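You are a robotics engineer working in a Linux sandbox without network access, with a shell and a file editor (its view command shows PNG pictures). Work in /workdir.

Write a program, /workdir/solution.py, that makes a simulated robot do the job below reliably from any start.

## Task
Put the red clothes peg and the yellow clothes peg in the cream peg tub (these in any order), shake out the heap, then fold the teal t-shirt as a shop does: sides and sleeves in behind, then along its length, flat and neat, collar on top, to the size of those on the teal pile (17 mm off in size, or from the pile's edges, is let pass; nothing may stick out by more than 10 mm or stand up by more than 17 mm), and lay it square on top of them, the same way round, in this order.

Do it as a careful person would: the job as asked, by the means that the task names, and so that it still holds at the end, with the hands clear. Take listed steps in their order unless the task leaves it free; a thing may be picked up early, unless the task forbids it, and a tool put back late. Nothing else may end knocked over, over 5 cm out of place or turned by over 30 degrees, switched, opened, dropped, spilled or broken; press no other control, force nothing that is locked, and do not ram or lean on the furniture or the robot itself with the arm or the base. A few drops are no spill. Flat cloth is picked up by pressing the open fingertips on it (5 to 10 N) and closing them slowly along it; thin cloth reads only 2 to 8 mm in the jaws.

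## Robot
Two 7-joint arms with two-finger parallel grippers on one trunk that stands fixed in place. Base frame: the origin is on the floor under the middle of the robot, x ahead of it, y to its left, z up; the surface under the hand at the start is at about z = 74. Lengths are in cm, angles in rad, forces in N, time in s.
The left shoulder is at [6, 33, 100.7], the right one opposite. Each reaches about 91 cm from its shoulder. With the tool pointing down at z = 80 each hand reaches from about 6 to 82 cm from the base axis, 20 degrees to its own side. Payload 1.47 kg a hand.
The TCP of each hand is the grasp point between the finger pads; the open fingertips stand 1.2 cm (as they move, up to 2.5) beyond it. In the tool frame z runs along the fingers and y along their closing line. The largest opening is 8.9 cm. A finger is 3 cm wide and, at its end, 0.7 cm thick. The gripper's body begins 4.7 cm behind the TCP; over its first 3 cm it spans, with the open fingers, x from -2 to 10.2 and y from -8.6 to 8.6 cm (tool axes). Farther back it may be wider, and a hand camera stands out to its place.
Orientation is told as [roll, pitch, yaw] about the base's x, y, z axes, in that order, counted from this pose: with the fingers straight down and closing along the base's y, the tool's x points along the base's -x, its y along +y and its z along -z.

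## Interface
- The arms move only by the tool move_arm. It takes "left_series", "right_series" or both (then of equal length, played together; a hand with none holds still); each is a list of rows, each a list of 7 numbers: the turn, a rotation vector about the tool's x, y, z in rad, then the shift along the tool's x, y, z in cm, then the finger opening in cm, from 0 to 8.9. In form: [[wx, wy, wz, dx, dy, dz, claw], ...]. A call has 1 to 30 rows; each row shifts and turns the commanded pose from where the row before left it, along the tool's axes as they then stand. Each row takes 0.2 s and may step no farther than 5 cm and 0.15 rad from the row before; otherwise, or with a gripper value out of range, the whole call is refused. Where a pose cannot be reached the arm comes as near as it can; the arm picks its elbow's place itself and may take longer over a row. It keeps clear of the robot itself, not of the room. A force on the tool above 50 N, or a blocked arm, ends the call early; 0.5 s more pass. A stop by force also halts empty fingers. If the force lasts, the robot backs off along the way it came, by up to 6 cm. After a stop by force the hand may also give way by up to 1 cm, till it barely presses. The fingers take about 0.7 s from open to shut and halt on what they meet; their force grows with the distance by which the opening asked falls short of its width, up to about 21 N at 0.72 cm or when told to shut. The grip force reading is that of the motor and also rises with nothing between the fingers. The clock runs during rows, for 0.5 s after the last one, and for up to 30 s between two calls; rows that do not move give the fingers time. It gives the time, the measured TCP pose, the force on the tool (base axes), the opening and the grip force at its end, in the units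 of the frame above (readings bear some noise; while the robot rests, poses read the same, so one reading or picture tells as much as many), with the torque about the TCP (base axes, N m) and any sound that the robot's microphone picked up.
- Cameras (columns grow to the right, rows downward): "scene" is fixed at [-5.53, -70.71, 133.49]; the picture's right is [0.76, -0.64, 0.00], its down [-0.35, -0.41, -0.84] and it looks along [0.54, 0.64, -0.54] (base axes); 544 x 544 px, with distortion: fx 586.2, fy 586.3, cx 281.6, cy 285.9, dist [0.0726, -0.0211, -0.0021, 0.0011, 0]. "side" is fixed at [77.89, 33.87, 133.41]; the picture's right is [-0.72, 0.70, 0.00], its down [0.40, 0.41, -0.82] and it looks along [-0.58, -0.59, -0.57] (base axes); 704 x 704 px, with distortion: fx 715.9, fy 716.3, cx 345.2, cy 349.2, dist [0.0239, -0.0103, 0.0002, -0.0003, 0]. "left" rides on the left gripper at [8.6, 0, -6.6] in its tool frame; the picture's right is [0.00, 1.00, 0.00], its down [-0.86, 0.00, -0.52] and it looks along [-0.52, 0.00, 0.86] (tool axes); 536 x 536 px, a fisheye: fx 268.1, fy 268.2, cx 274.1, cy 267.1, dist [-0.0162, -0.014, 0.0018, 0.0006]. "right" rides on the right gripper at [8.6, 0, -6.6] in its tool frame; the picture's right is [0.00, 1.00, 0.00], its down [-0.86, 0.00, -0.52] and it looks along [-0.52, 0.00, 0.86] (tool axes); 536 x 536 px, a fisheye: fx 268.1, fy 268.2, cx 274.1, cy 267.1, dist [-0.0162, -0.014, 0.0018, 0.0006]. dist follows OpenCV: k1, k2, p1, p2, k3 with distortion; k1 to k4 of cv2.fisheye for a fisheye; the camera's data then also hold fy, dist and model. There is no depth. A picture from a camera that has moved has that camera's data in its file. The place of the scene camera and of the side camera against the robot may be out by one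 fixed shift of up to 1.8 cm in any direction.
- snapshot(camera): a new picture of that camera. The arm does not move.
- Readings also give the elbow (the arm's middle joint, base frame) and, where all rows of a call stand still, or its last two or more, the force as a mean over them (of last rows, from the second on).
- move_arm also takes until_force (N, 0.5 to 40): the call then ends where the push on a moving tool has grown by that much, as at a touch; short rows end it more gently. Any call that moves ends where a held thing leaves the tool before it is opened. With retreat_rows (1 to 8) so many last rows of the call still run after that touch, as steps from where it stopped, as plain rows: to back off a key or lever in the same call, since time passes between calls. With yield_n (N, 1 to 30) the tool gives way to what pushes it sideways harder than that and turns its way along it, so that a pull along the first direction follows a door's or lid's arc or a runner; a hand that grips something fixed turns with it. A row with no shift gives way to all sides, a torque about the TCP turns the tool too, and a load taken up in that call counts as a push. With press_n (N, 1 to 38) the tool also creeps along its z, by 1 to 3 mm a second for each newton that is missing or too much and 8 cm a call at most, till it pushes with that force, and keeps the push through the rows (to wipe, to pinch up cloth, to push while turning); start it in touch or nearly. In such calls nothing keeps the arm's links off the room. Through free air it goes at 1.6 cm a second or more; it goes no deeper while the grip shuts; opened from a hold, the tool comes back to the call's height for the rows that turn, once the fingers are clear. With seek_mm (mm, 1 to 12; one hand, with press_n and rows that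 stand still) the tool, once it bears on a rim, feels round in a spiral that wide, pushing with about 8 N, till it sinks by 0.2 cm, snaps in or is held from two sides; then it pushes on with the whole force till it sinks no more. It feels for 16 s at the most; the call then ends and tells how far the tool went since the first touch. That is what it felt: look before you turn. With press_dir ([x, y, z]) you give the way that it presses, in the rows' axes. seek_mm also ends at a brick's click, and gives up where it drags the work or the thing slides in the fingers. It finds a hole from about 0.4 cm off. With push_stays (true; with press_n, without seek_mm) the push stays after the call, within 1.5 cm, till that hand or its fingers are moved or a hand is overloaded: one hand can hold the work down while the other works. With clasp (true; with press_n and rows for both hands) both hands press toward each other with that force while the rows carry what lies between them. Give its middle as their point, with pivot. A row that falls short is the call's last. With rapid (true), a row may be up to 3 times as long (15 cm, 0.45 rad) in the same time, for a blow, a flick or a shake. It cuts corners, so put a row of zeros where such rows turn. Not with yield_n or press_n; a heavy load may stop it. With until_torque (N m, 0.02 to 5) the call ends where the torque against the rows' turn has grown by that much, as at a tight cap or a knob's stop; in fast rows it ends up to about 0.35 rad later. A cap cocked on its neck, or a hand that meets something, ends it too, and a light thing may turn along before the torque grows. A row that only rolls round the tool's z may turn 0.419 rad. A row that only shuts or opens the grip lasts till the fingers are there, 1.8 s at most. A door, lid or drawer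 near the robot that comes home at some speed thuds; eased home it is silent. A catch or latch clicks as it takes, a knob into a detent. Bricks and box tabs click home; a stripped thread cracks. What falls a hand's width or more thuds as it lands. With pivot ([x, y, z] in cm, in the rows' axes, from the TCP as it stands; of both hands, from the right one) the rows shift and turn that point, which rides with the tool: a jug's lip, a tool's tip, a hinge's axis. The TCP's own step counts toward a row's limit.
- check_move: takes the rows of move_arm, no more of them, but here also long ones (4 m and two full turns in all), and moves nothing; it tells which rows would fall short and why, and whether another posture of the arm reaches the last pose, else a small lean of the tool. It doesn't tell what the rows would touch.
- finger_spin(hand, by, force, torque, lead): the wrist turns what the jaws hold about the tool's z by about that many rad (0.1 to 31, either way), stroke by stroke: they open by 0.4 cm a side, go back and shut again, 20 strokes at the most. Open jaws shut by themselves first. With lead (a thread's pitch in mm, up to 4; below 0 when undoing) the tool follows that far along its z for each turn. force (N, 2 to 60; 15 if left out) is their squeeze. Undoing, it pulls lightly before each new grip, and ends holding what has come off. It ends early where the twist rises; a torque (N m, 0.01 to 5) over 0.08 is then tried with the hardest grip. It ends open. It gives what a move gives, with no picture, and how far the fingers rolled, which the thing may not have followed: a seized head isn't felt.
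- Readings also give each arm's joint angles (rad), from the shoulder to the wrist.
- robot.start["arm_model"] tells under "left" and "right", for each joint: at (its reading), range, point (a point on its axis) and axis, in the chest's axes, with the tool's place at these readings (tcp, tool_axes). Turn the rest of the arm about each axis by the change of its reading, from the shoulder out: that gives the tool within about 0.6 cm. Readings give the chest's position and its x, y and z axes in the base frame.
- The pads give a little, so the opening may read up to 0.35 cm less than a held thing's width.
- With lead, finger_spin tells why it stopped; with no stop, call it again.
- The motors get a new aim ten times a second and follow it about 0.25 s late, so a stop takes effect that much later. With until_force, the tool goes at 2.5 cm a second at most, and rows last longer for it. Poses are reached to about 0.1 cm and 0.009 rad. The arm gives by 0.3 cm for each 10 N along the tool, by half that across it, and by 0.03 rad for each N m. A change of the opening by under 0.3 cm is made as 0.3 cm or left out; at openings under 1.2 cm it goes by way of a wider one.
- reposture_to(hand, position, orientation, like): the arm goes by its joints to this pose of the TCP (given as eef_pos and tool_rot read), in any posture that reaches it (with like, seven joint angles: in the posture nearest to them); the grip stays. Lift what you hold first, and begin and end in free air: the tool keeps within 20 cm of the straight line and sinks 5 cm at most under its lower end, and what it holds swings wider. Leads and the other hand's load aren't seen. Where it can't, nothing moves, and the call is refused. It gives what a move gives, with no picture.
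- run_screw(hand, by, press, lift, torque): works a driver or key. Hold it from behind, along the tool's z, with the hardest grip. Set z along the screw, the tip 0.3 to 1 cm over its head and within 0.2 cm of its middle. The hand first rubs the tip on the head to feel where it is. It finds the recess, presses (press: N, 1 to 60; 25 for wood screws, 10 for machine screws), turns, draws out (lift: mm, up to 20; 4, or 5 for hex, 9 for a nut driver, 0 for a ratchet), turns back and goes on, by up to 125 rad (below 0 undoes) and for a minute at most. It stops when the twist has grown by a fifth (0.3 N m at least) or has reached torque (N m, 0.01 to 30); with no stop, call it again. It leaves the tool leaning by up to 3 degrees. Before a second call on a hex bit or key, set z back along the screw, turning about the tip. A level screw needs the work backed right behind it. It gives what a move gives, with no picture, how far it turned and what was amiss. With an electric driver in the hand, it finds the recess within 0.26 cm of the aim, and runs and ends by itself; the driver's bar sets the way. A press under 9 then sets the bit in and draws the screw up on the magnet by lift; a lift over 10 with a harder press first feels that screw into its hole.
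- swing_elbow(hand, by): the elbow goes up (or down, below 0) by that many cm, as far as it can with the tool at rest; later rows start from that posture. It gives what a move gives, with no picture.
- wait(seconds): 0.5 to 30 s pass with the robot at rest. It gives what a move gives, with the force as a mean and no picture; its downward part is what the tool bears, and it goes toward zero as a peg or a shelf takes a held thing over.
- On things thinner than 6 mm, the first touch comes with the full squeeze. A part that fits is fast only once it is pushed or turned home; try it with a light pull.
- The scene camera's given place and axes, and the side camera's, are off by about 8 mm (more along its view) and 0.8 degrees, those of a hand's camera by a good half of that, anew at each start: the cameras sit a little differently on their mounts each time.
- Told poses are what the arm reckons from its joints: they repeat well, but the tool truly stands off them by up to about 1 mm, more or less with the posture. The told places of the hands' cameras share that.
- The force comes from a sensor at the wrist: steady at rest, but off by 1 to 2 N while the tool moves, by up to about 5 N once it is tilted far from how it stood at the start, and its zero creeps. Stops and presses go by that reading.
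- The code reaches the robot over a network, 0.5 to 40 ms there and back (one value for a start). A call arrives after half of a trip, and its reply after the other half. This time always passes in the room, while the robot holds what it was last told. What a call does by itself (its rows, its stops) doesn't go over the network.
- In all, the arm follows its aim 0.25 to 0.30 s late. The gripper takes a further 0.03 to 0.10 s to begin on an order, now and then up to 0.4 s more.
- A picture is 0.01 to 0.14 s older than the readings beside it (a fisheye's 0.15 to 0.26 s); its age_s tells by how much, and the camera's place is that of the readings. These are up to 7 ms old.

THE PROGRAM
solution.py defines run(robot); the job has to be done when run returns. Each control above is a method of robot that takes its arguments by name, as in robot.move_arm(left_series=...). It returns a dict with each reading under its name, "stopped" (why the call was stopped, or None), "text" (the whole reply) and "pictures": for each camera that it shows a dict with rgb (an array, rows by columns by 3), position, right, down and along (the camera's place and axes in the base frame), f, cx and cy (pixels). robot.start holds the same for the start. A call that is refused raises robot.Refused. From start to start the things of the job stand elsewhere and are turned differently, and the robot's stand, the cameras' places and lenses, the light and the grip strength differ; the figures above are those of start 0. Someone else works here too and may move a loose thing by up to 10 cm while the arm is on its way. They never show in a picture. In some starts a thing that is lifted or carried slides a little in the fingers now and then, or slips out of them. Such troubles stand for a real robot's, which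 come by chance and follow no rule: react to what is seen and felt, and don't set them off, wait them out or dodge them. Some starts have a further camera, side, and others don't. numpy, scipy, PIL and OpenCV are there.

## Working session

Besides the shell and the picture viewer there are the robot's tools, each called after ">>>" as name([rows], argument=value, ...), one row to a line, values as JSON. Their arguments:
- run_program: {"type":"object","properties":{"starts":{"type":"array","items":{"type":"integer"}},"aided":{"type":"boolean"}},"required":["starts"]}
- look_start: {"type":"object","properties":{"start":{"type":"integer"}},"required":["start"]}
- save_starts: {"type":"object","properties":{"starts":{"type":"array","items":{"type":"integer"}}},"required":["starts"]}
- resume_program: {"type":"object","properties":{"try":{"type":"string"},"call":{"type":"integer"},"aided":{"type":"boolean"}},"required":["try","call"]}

Start 0 reads:
time: 0.0
left_eef_pos: [39.06, -3.49, 105.56]
left_tool_rot: [0.0, 0.0, 0.002]
left_ft_force: [0.0, 0.0, 0.0]
left_ft_torque: [0.0, 0.0, 0.0]
left_finger_gap: 8.89
left_grip_force: 0.0
left_joint angles: [0.75, 0.044, 0.087, 1.735, -0.003, 1.361, -2.302]
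left_elbow: [10.4, 28.2, 129.71]
right_eef_pos: [41.02, -48.72, 103.99]
right_tool_rot: [0.0, 0.0, 0.002]
right_ft_force: [0.0, 0.0, 0.0]
right_ft_torque: [0.0, 0.0, 0.0]
right_finger_gap: 8.89
right_grip_force: 0.1
right_joint angles: [-1.312, -0.461, 0.73, 2.149, 0.309, 1.358, 2.436]
right_elbow: [7.01, -22.89, 128.69]
chest position: [-0.01, -0.01, 100.69]
chest axes: [[1.0, 0.0004, 0.0], [-0.0004, 1.0, 0.0], [0.0, 0.0, 1.0]]
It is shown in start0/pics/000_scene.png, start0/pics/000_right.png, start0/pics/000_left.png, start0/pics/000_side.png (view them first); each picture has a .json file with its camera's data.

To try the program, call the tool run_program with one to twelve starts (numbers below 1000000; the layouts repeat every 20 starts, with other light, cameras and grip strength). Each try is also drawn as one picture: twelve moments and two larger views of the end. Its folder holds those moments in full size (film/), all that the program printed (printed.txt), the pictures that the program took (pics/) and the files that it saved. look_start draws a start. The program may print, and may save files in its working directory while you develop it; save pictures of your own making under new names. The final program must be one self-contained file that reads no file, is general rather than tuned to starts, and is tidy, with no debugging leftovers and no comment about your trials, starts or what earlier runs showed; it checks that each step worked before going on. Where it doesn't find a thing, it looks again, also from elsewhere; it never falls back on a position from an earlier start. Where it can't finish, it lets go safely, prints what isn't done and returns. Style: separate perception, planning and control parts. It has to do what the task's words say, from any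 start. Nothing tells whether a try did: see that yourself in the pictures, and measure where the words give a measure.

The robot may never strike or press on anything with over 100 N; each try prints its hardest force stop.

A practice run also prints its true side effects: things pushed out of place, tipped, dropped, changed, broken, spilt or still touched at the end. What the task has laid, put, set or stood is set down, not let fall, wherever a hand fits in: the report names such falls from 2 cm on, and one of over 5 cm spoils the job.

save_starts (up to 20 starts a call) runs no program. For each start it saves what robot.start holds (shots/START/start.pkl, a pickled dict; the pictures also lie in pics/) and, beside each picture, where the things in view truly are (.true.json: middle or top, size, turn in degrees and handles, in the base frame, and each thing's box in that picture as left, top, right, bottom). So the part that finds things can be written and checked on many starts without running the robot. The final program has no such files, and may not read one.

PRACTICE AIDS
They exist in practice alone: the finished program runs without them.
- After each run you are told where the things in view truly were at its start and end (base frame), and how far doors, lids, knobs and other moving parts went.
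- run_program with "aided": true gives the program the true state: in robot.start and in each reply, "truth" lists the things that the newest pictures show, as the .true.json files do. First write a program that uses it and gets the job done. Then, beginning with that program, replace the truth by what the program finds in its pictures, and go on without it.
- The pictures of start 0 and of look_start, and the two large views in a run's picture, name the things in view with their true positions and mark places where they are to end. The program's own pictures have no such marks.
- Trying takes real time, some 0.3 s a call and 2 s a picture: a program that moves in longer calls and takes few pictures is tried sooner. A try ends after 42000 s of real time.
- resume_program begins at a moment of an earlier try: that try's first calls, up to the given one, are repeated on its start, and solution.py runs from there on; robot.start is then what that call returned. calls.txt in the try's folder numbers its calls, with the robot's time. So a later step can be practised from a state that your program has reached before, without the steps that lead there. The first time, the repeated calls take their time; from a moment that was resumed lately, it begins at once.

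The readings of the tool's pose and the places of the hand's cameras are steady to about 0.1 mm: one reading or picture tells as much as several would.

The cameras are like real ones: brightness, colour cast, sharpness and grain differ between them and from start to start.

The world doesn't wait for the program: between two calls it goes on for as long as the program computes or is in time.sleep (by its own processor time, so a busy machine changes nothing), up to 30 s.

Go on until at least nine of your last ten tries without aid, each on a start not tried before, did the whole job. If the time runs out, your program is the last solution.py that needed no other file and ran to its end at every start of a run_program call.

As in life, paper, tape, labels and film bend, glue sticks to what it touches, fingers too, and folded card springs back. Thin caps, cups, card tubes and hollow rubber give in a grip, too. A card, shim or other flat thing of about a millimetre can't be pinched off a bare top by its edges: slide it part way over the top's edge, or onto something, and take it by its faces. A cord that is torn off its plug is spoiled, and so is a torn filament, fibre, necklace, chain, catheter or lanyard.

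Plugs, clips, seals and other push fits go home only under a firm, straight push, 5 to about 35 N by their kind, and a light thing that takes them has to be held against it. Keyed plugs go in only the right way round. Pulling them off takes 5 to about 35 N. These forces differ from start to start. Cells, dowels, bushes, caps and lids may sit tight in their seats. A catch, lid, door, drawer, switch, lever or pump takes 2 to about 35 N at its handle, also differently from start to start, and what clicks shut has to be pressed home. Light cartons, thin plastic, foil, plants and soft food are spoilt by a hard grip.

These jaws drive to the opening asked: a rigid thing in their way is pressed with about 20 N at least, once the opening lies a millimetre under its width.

```bash
cd /workdir; ls -laR . | head -50; cat start0/pics/*.json; nproc; free -g; python3 -c "import cv2, scipy, numpy; print(cv2.__version__, scipy.__version__, numpy.__version__)"; pip list 2>/dev/null
```

```text
.:
total 16
drwxr-xr-x  4 agent agent 4096 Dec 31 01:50 .
drwxr-xr-x 22 root  root  4096 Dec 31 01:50 ..
drwxr-xr-x  2 agent agent 4096 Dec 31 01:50 pics
drwxr-xr-x  3 agent agent 4096 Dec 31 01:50 start0

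./pics:
total 8
drwxr-xr-x 2 agent agent 4096 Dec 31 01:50 .
drwxr-xr-x 4 agent agent 4096 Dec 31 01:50 ..

./start0:
total 12
drwxr-xr-x 3 agent agent 4096 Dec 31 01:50 .
drwxr-xr-x 4 agent agent 4096 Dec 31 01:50 ..
drwxr-xr-x 2 agent agent 4096 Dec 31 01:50 pics

./start0/pics:
total 1720
drwxr-xr-x 2 agent agent   4096 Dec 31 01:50 .
drwxr-xr-x 3 agent agent   4096 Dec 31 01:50 ..
-rw-r--r-- 1 agent agent    269 Jan  1  1970 000_left.json
-rw-r--r-- 1 agent agent 353168 Jan  1  1970 000_left.png
-rw-r--r-- 1 agent agent    268 Jan  1  1970 000_right.json
-rw-r--r-- 1 agent agent 348366 Jan  1  1970 000_right.png
-rw-r--r-- 1 agent agent    276 Jan  1  1970 000_scene.json
-rw-r--r-- 1 agent agent 335172 Jan  1  1970 000_scene.png
-rw-r--r-- 1 agent agent    275 Jan  1  1970 000_side.json
-rw-r--r-- 1 agent agent 690854 Jan  1  1970 000_side.png
{"position": [30.43, -3.6, 112.21], "right": [-0.0028, 1.0, -0.0008], "down": [0.8558, 0.0027, 0.5172], "along": [0.5172, 0.0008, -0.8558], "f": 268.1, "cx": 274.1, "cy": 267.1, "fy": 268.2, "dist": [-0.0162, -0.014, 0.0018, 0.0006], "model": "fisheye", "age_s": 0.186}{"position": [32.37, -48.73, 110.6], "right": [-0.0018, 1.0, -0.0002], "down": [0.856, 0.0017, 0.5168], "along": [0.5168, 0.0007, -0.856], "f": 268.1, "cx": 274.1, "cy": 267.1, "fy": 268.2, "dist": [-0.0162, -0.014, 0.0018, 0.0006], "model": "fisheye", "age_s": 0.164}{"position": [-5.53, -70.71, 133.49], "right": [0.7646, -0.6445, 0.0], "down": [-0.3471, -0.4118, -0.8426], "along": [0.5431, 0.6443, -0.5385], "f": 586.2, "cx": 281.6, "cy": 285.9, "fy": 586.3, "dist": [0.0726, -0.0211, -0.0021, 0.0011, 0], "model": "radial", "age_s": 0.114}{"position": [77.89, 33.87, 133.41], "right": [-0.7158, 0.6983, 0.0], "down": [0.3958, 0.4057, -0.8239], "along": [-0.5753, -0.5897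, -0.5668], "f": 715.9, "cx": 345.2, "cy": 349.2, "fy": 716.3, "dist": [0.0239, -0.0103, 0.0002, -0.0003, 0], "model": "radial", "age_s": 0.093}2
               total        used        free      shared  buff/cache   available
Mem:               3           0           3           0           0           3
Swap:              0           0           0
4.12.0 1.16.1 2.3.5
```

View /workdir/start0/pics/000_scene.png

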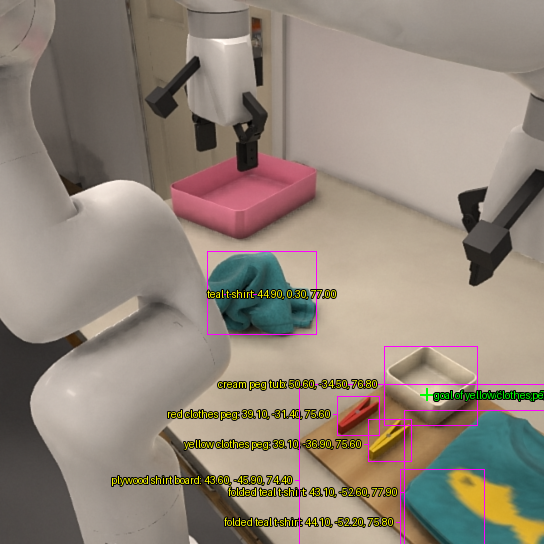

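View /workdir/start0/pics/000_side.png

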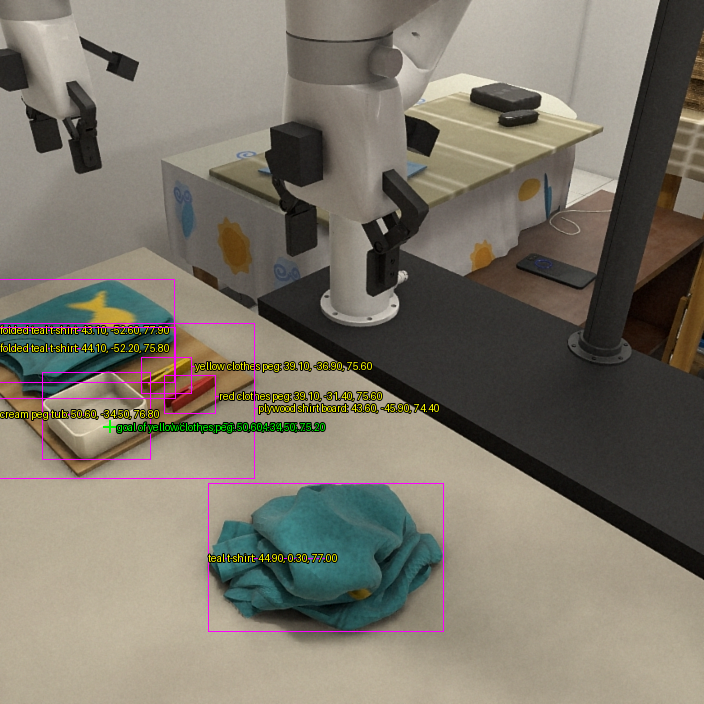

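View /workdir/start0/pics/000_left.png

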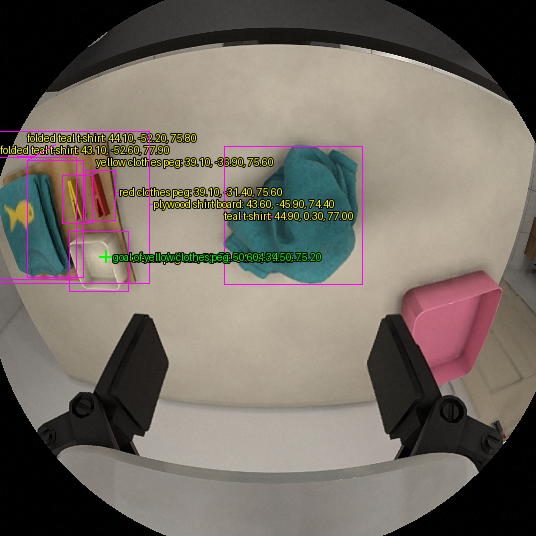

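View /workdir/start0/pics/000_right.png

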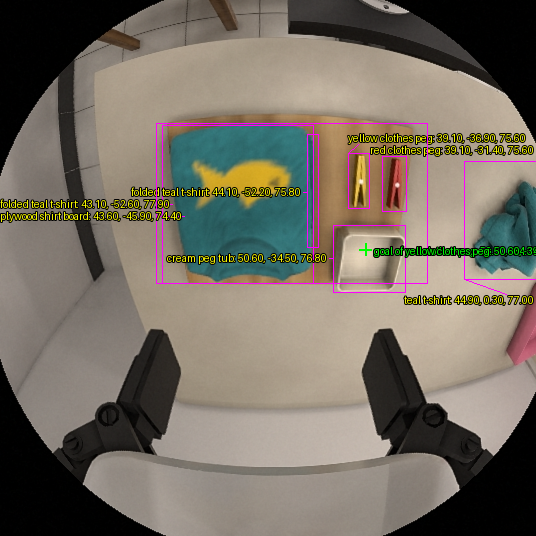

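>>> save_starts(starts=[0,1,2,3,4,5,6,7,8,9,10,11,12,13,14,15,16,17,18,19])

```text
shots/0: start.pkl, pics/000_scene.true.json, pics/000_right.true.json, pics/000_left.true.json, pics/000_side.true.json
shots/1: start.pkl, pics/000_scene.true.json, pics/000_right.true.json, pics/000_left.true.json, pics/000_side.true.json
shots/2: start.pkl, pics/000_scene.true.json, pics/000_right.true.json, pics/000_left.true.json, pics/000_side.true.json
shots/3: start.pkl, pics/000_scene.true.json, pics/000_right.true.json, pics/000_left.true.json, pics/000_side.true.json
shots/4: start.pkl, pics/000_scene.true.json, pics/000_right.true.json, pics/000_left.true.json, pics/000_side.true.json
shots/5: start.pkl, pics/000_scene.true.json, pics/000_right.true.json, pics/000_left.true.json, pics/000_side.true.json
shots/6: start.pkl, pics/000_scene.true.json, pics/000_right.true.json, pics/000_left.true.json, pics/000_side.true.json
shots/7: start.pkl, pics/000_scene.true.json, pics/000_right.true.json, pics/000_left.true.json, pics/000_side.true.json
shots/8: start.pkl, pics/000_scene.true.json, pics/000_right.true.json, pics/000_left.true.json, pics/000_side.true.json
shots/9: start.pkl, pics/000_scene.true.json, pics/000_right.true.json, pics/000_left.true.json, pics/000_side.true.json
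shots/10: start.pkl, pics/000_scene.true.json, pics/000_right.true.json, pics/000_left.true.json, pics/000_side.true.json
shots/11: start.pkl, pics/000_scene.true.json, pics/000_right.true.json, pics/000_left.true.json, pics/000_side.true.json
shots/12: start.pkl, pics/000_scene.true.json, pics/000_right.true.json, pics/000_left.true.json, pics/000_side.true.json
shots/13: start.pkl, pics/000_scene.true.json, pics/000_right.true.json, pics/000_left.true.json, pics/000_side.true.json
shots/14: start.pkl, pics/000_scene.true.json, pics/000_right.true.json, pics/000_left.true.json, pics/000_side.true.json
shots/15: start.pkl, pics/000_scene.true.json, pics/000_right.true.json, pics/000_left.true.json, pics/000_side.true.json
shots/16: start.pkl, pics/000_scene.true.json, pics/000_right.true.json, pics/000_left.true.json, pics/000_side.true.json
shots/17: start.pkl, pics/000_scene.true.json, pics/000_right.true.json, pics/000_left.true.json, pics/000_side.true.json
shots/18: start.pkl, pics/000_scene.true.json, pics/000_right.true.json, pics/000_left.true.json, pics/000_side.true.json
shots/19: start.pkl, pics/000_scene.true.json, pics/000_right.true.json, pics/000_left.true.json, pics/000_side.true.json
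```

```bash
cd /workdir; ls shots/0 shots/0/pics; cat shots/0/pics/000_right.true.json; echo; python3 -c "
import pickle,numpy as np
s=pickle.load(open('shots/0/start.pkl','rb'))
for k,v in s.items():
    if k=='pictures':
        for c,p in v.items(): print(c,{a:(b if a!='rgb' else b.shape) for a,b in p.items()})
    else: print(k,v)
"
```

```text
shots/0:
pics
start.pkl

shots/0/pics:
000_left.json
000_left.png
000_left.true.json
000_right.json
000_right.png
000_right.true.json
000_scene.json
000_scene.png
000_scene.true.json
000_side.json
000_side.png
000_side.true.json
{"time_s": 0.0, "things": [{"name": "red clothes peg", "centre": [39.1, -31.4, 75.6], "size": [1.7, 7.2, 1.6], "yaw": -86.0, "tilt": 0, "foot_top_z": [74.8, 76.4], "box": [382, 156, 406, 211]}, {"name": "peg tub", "top": [50.6, -34.5, 75.2], "size": [8.9, 8.9], "yaw": -90.0}, {"name": "yellow clothes peg", "centre": [39.1, -36.9, 75.6], "size": [1.7, 7.2, 1.6], "yaw": -86.0, "tilt": 0, "foot_top_z": [74.8, 76.4], "box": [348, 153, 369, 208]}, {"name": "teal t-shirt", "centre": [44.9, 0.3, 77.0], "corners": [[34.1, 0.4, 75.1], [48.9, -11.1, 74.8], [54.5, -4.1, 74.2], [43.5, 9.1, 74.9]], "top_z": 83.8, "own_corners": [[37.8, -0.5, 74.2], [43.3, 0.1, 74.1], [48.5, -9.9, 74.1], [38.9, 7.8, 74.1]], "lies_open": 0.2, "neck": [53.5, -2.4, 74.4], "box": [464, 161, 549, 279]}, {"name": "folded teal t-shirt", "centre": [43.1, -52.6, 77.9], "size": [18.9, 22.9, 2.1], "yaw": -89.0, "tilt": 0, "foot_top_z": [76.9, 79.0], "box": [162, 125, 313, 283]}, {"name": "folded teal t-shirt", "centre": [44.1, -52.2, 75.8], "size": [18.9, 22.9, 2.1], "yaw": -92.0, "tilt": 0, "foot_top_z": [74.6, 77.0], "box": [307, 134, 318, 247]}, {"name": "plywood shirt board", "centre": [43.6, -45.9, 74.4], "size": [34.0, 26.0, 0.8], "yaw":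 -90.0, "tilt": 0, "foot_top_z": [74.0, 74.8], "box": [156, 123, 427, 283]}, {"name": "cream peg tub", "centre": [50.6, -34.5, 76.8], "size": [9.5, 9.5, 4.0], "yaw": -90.0, "tilt": 0, "foot_top_z": [74.8, 78.8], "box": [333, 225, 405, 292]}]}
stopped None
text time: 0.0
left_eef_pos: [39.06, -3.49, 105.56]
left_tool_rot: [0.0, 0.0, 0.002]
left_ft_force: [0.0, 0.0, 0.0]
left_ft_torque: [0.0, 0.0, 0.0]
left_finger_gap: 8.89
left_grip_force: 0.0
left_joint angles: [0.75, 0.044, 0.087, 1.735, -0.003, 1.361, -2.302]
left_elbow: [10.4, 28.2, 129.71]
right_eef_pos: [41.02, -48.72, 103.99]
right_tool_rot: [0.0, 0.0, 0.002]
right_ft_force: [0.0, 0.0, 0.0]
right_ft_torque: [0.0, 0.0, 0.0]
right_finger_gap: 8.89
right_grip_force: 0.1
right_joint angles: [-1.312, -0.461, 0.73, 2.149, 0.309, 1.358, 2.436]
right_elbow: [7.01, -22.89, 128.69]
chest position: [-0.01, -0.01, 100.69]
chest axes: [[1.0, 0.0004, 0.0], [-0.0004, 1.0, 0.0], [0.0, 0.0, 1.0]]
time 0.0
left_eef_pos [39.06, -3.49, 105.56]
left_tool_rot [0.0, 0.0, 0.002]
left_ft_force [0.0, 0.0, 0.0]
left_ft_torque [0.0, 0.0, 0.0]
left_finger_gap 8.89
left_grip_force 0.0
left_joint angles [0.75, 0.044, 0.087, 1.735, -0.003, 1.361, -2.302]
left_elbow [10.4, 28.2, 129.71]
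right_eef_pos [41.02, -48.72, 103.99]
right_tool_rot [0.0, 0.0, 0.002]
right_ft_force [0.0, 0.0, 0.0]
right_ft_torque [0.0, 0.0, 0.0]
right_finger_gap 8.89
right_grip_force 0.1
right_joint angles [-1.312, -0.461, 0.73, 2.149, 0.309, 1.358, 2.436]
right_elbow [7.01, -22.89, 128.69]
chest position [-0.01, -0.01, 100.69]
chest axes [[1.0, 0.0004, 0.0], [-0.0004, 1.0, 0.0], [0.0, 0.0, 1.0]]
scene {'position': array([ -5.53, -70.71, 133.49]), 'right': array([ 0.7646, -0.6445,  0.    ]), 'down': array([-0.3471, -0.4118, -0.8426]), 'along': array([ 0.5431,  0.6443, -0.5385]), 'f': 586.2, 'cx': 281.6, 'cy': 285.9, 'fy': 586.3, 'dist': array([ 0.0726, -0.0211, -0.0021,  0.0011,  0.    ]), 'model': 'radial', 'age_s': 0.114, 'rgb': (544, 544, 3)}
right {'position': array([ 32.37, -48.73, 110.6 ]), 'right': array([-1.8e-03,  1.0e+00, -2.0e-04]), 'down': array([0.856 , 0.0017, 0.5168]), 'along': array([ 5.168e-01,  7.000e-04, -8.560e-01]), 'f': 268.1, 'cx': 274.1, 'cy': 267.1, 'fy': 268.2, 'dist': array([-0.0162, -0.014 ,  0.0018,  0.0006]), 'model': 'fisheye', 'age_s': 0.164, 'rgb': (536, 536, 3)}
left {'position': array([ 30.43,  -3.6 , 112.21]), 'right': array([-2.8e-03,  1.0e+00, -8.0e-04]), 'down': array([0.8558, 0.0027, 0.5172]), 'along': array([ 5.172e-01,  8.000e-04, -8.558e-01]), 'f': 268.1, 'cx': 274.1, 'cy': 267.1, 'fy': 268.2, 'dist': array([-0.0162, -0.014 ,  0.0018,  0.0006]), 'model': 'fisheye', 'age_s': 0.186, 'rgb': (536, 536, 3)}
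side {'position': array([ 77.89,  33.87, 133.41]), 'right': array([-0.7158,  0.6983,  0.    ]), 'down': array([ 0.3958,  0.4057, -0.8239]), 'along': array([-0.5753, -0.5897, -0.5668]), 'f': 715.9, 'cx': 345.2, 'cy': 349.2, 'fy': 716.3, 'dist': array([ 0.0239, -0.0103,  0.0002, -0.0003,  0.    ]), 'model': 'radial', 'age_s': 0.093, 'rgb': (704, 704, 3)}
arm_model {'left': {'at': [0.75032, 0.04433, 0.08692, 1.73503, -0.00401, 1.36153, -2.30209], 'range': [[-3.05433, 3.05433], [-2.02458, 2.05949], [-3.05433, 3.05433], [-0.05236, 3.15905], [-3.05433, 3.05433], [-1.65806, 3.10669], [-3.05433, 3.05433]], 'point': [[6.0, 33.0, 0.0], [6.0, 33.0, 0.0], [6.95, 32.12, 29.27], [10.46, 28.22, 29.04], [33.98, 2.15, 29.54], [33.98, 2.15, 29.54], [39.07, -3.51, 19.85]], 'axis': [[0.0, 0.0, -1.0], [0.6818, 0.7315, 0.0], [-0.0324, 0.0302, -0.999], [0.7426, 0.6697, -0.0038], [-0.6546, 0.7271, 0.2068], [0.7432, 0.6691, 0.0002], [-0.0008, 0.0007, 1.0]], 'slides': [False, False, False, False, False, False, False], 'tcp': [39.08, -3.52, 4.87], 'tool_axes': [[-1.0, -0.0016, -0.0008], [-0.0016, 1.0, -0.0007], [0.0008, -0.0007, -1.0]]}, 'right': {'at': [-1.31301, -0.46059, 0.73007, 2.14833, 0.3084, 1.35752, 2.43631], 'range': [[-3.05433, 3.05433], [-2.02458, 2.05949], [-3.05433, 3.05433], [-0.05236, 3.15905], [-3.05433, 3.05433], [-1.65806, 3.10669], [-3.05433, 3.05433]], 'point': [[6.0, -33.0, 0.0], [6.0, -33.0, 0.0], [2.68, -20.41, 26.25], [6.96, -22.9, 27.99], [35.18, -43.8, 27.96], [35.18, -43.8, 27.96], [40.97, -48.73, 18.26]], 'axis': [[0.0, 0.0, 1.0], [0.967, 0.2549, 0.0], [-0.1133, 0.4298, 0.8958], [0.5683, 0.7676, -0.2964], [0.7446, -0.633, -0.2116], [0.6477, 0.7619, 0.0002], [0.0001, 0.0002, -1.0]], 'slides': [False, False, False, False, False, False, False], 'tcp': [40.97, -48.72, 3.28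], 'tool_axes': [[-1.0, -0.0006, -0.0001], [-0.0006, 1.0, 0.0002], [0.0001, 0.0002, -1.0]]}}
```

```bash
cd /workdir; cat > sheet.py <<'E'
import pickle,numpy as np,cv2,json,glob
for cam in ['left','right','scene','side']:
    ims=[]
    for i in range(20):
        s=pickle.load(open(f'shots/{i}/start.pkl','rb'))
        p=s['pictures'].get(cam)
        im=cv2.resize(p['rgb'],(400,400),interpolation=cv2.INTER_AREA) if p else np.zeros((400,400,3),np.uint8)
        cv2.putText(im,str(i),(5,25),0,0.9,(255,255,0),2)
        ims.append(im)
    cv2.imwrite(f'pics/sheet_{cam}.png',np.vstack([np.hstack(ims[r*5:r*5+5]) for r in range(4)])[...,::-1])
for i in range(20):
    s=pickle.load(open(f'shots/{i}/start.pkl','rb'))
    print(i,s['left_eef_pos'],s['right_eef_pos'],[ (c,p['rgb'].shape[0],round(p['f']),p['model'],p['position']) for c,p in s['pictures'].items()])
E
python3 sheet.py
```

```text
0 [39.06, -3.49, 105.56] [41.02, -48.72, 103.99] [('scene', 544, 586, 'radial', array([ -5.53, -70.71, 133.49])), ('right', 536, 268, 'fisheye', array([ 32.37, -48.73, 110.6 ])), ('left', 536, 268, 'fisheye', array([ 30.43,  -3.6 , 112.21])), ('side', 704, 716, 'radial', array([ 77.89,  33.87, 133.41]))]
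1 [45.95, -5.22, 98.06] [39.06, -51.51, 105.22] [('scene', 544, 555, 'radial', array([ 72.03,  35.87, 134.72])), ('right', 536, 268, 'fisheye', array([ 30.42, -51.52, 111.86])), ('left', 536, 268, 'fisheye', array([ 37.37,  -5.16, 104.71])), ('side', 704, 721, 'radial', array([ 70.46, -75.75, 134.65]))]
2 [38.93, -4.02, 108.28] [39.31, -50.65, 107.77] [('scene', 544, 555, 'radial', array([ 84.5 ,  23.24, 129.54])), ('right', 536, 268, 'fisheye', array([ 30.68, -50.62, 114.4 ])), ('left', 536, 268, 'fisheye', array([ 30.25,  -4.08, 114.95])), ('side', 704, 682, 'radial', array([ 64.73, -56.53, 153.49]))]
3 [38.71, -5.9, 105.2] [37.57, -55.12, 100.18] [('scene', 544, 749, 'radial', array([  85.24, -112.63,  211.71])), ('right', 536, 268, 'fisheye', array([ 28.9 , -55.11, 106.78])), ('left', 536, 268, 'fisheye', array([ 30.01,  -5.9 , 111.82])), ('side', 704, 685, 'radial', array([ 66.48, -74.86, 148.72]))]
4 [46.04, -4.78, 102.03] [41.2, -49.49, 105.81] [('scene', 544, 551, 'radial', array([ 75.84, -60.16, 145.83])), ('right', 536, 268, 'fisheye', array([ 32.56, -49.52, 112.45])), ('left', 536, 268, 'fisheye', array([ 37.45,  -4.86, 108.71])), ('side', 704, 672, 'radial', array([ 76.78,  22.13, 145.87]))]
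5 [45.86, -6.24, 98.03] [36.25, -45.28, 110.98] [('scene', 544, 538, 'radial', array([ 66.27, -56.45, 151.58])), ('right', 536, 268, 'fisheye', array([ 27.63, -45.27, 117.65])), ('left', 536, 268, 'fisheye', array([ 37.26,  -6.31, 104.68])), ('side', 704, 950, 'radial', array([-24.97, -64.49, 177.73]))]
6 [52.28, -0.89, 102.66] [43.12, -47.4, 103.98] [('scene', 544, 598, 'radial', array([ -2.71, -63.79, 141.52])), ('right', 536, 268, 'fisheye', array([ 34.51, -47.43, 110.59])), ('left', 536, 268, 'fisheye', array([ 43.6 ,  -0.99, 109.33])), ('side', 704, 711, 'radial', array([ 79.08, -54.61, 147.1 ]))]
7 [46.27, 0.7, 103.88] [47.13, -46.18, 108.56] [('scene', 544, 639, 'radial', array([ 14.95, -68.42, 148.3 ])), ('right', 536, 268, 'fisheye', array([ 38.49, -46.21, 115.21])), ('left', 536, 268, 'fisheye', array([ 37.57,   0.73, 110.5 ])), ('side', 704, 675, 'radial', array([ 81.22,  31.65, 132.87]))]
8 [45.78, -6.81, 101.8] [43.69, -46.9, 103.73] [('scene', 544, 538, 'radial', array([ 80.9 ,  25.08, 135.85])), ('right', 536, 268, 'fisheye', array([ 35.03, -46.91, 110.37])), ('left', 536, 268, 'fisheye', array([ 37.12,  -6.79, 108.39])), ('side', 704, 858, 'radial', array([  8.28, -76.23, 135.91]))]
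9 [38.73, -5.89, 109.54] [40.46, -52.21, 108.74] [('scene', 544, 586, 'radial', array([ 63.45,  30.83, 144.65])), ('right', 536, 268, 'fisheye', array([ 31.79, -52.19, 115.37])), ('left', 536, 268, 'fisheye', array([ 30.11,  -5.85, 116.18])), ('side', 704, 760, 'radial', array([ 70.8 , -68.08, 144.71]))]
10 [46.17, -1.8, 102.51] [35.68, -43.3, 108.86] [('scene', 544, 605, 'radial', array([ 54.9 , -79.96, 133.36])), ('right', 536, 268, 'fisheye', array([ 27.03, -43.33, 115.46])), ('left', 536, 268, 'fisheye', array([ 37.53,  -1.82, 109.15])), ('side', 704, 950, 'radial', array([ 35.3 ,  51.04, 133.49]))]
11 [46.08, -4.33, 101.6] [38.0, -47.86, 106.94] [('scene', 544, 533, 'radial', array([ 64.45, -64.22, 150.45])), ('right', 536, 268, 'fisheye', array([ 29.35, -47.84, 113.59])), ('left', 536, 268, 'fisheye', array([ 37.52,  -4.3 , 108.26])), ('side', 704, 950, 'radial', array([ -7.83, -85.69, 176.05]))]
12 [45.78, -6.86, 103.79] [37.52, -51.91, 107.37] [('scene', 544, 646, 'radial', array([ 61.74,  35.19, 138.58])), ('right', 536, 268, 'fisheye', array([ 28.81, -51.9 , 113.93])), ('left', 536, 268, 'fisheye', array([ 37.17,  -6.91, 110.44])), ('side', 704, 686, 'radial', array([ 57.46, -67.23, 153.6 ]))]
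13 [46.22, -2.77, 102.23] [37.42, -54.58, 111.03] [('scene', 544, 696, 'radial', array([ 21.16, -89.37, 133.34])), ('right', 536, 268, 'fisheye', array([ 28.78, -54.58, 117.65])), ('left', 536, 268, 'fisheye', array([ 37.63,  -2.78, 108.9 ])), ('side', 704, 737, 'radial', array([ 72.89,  31.96, 133.36]))]
14 [49.84, 0.47, 104.67] [41.33, -49.6, 101.04] [('scene', 544, 549, 'radial', array([ 72.58, -64.21, 144.39])), ('right', 536, 268, 'fisheye', array([ 32.73, -49.6 , 107.64])), ('left', 536, 268, 'fisheye', array([ 41.26,   0.41, 111.32])), ('side', 704, 950, 'radial', array([ -1.54, -90.39, 173.28]))]
15 [38.56, -6.57, 109.68] [34.0, -51.64, 101.31] [('scene', 544, 722, 'radial', array([ 51.27,  40.77, 140.53])), ('right', 536, 268, 'fisheye', array([ 25.35, -51.62, 107.93])), ('left', 536, 268, 'fisheye', array([ 30.  ,  -6.63, 116.38])), ('side', 704, 725, 'radial', array([ 61.85, -74.74, 140.72]))]
16 [50.78, -1.26, 101.86] [43.27, -47.26, 106.43] [('scene', 544, 576, 'radial', array([  1.72, -63.03, 146.45])), ('right', 536, 268, 'fisheye', array([ 34.61, -47.25, 113.07])), ('left', 536, 268, 'fisheye', array([ 42.11,  -1.18, 108.5 ])), ('side', 704, 950, 'radial', array([ 76.31, -87.94, 170.58]))]
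17 [51.51, -1.38, 100.46] [28.14, -42.31, 102.05] [('scene', 544, 550, 'radial', array([ 75.6 , -59.9 , 147.53])), ('right', 536, 268, 'fisheye', array([ 19.52, -42.29, 108.7 ])), ('left', 536, 268, 'fisheye', array([ 42.94,  -1.43, 107.14])), ('side', 704, 813, 'radial', array([-13.43, -65.95, 138.33]))]
18 [38.94, -4.41, 108.8] [37.44, -52.07, 111.05] [('scene', 544, 749, 'radial', array([ 85.85,  43.14, 172.05])), ('right', 536, 268, 'fisheye', array([ 28.78, -52.05, 117.69])), ('left', 536, 268, 'fisheye', array([ 30.35,  -4.35, 115.45])), ('side', 704, 856, 'radial', array([  7.24, -71.54, 147.79]))]
19 [46.16, -3.36, 101.78] [36.54, -52.67, 109.62] [('scene', 544, 749, 'radial', array([ 81.31,  61.86, 157.69])), ('right', 536, 268, 'fisheye', array([ 27.92, -52.69, 116.26])), ('left', 536, 268, 'fisheye', array([ 37.52,  -3.44, 108.44])), ('side', 704, 768, 'radial', array([ 75.55, -74.12, 133.86]))]
```

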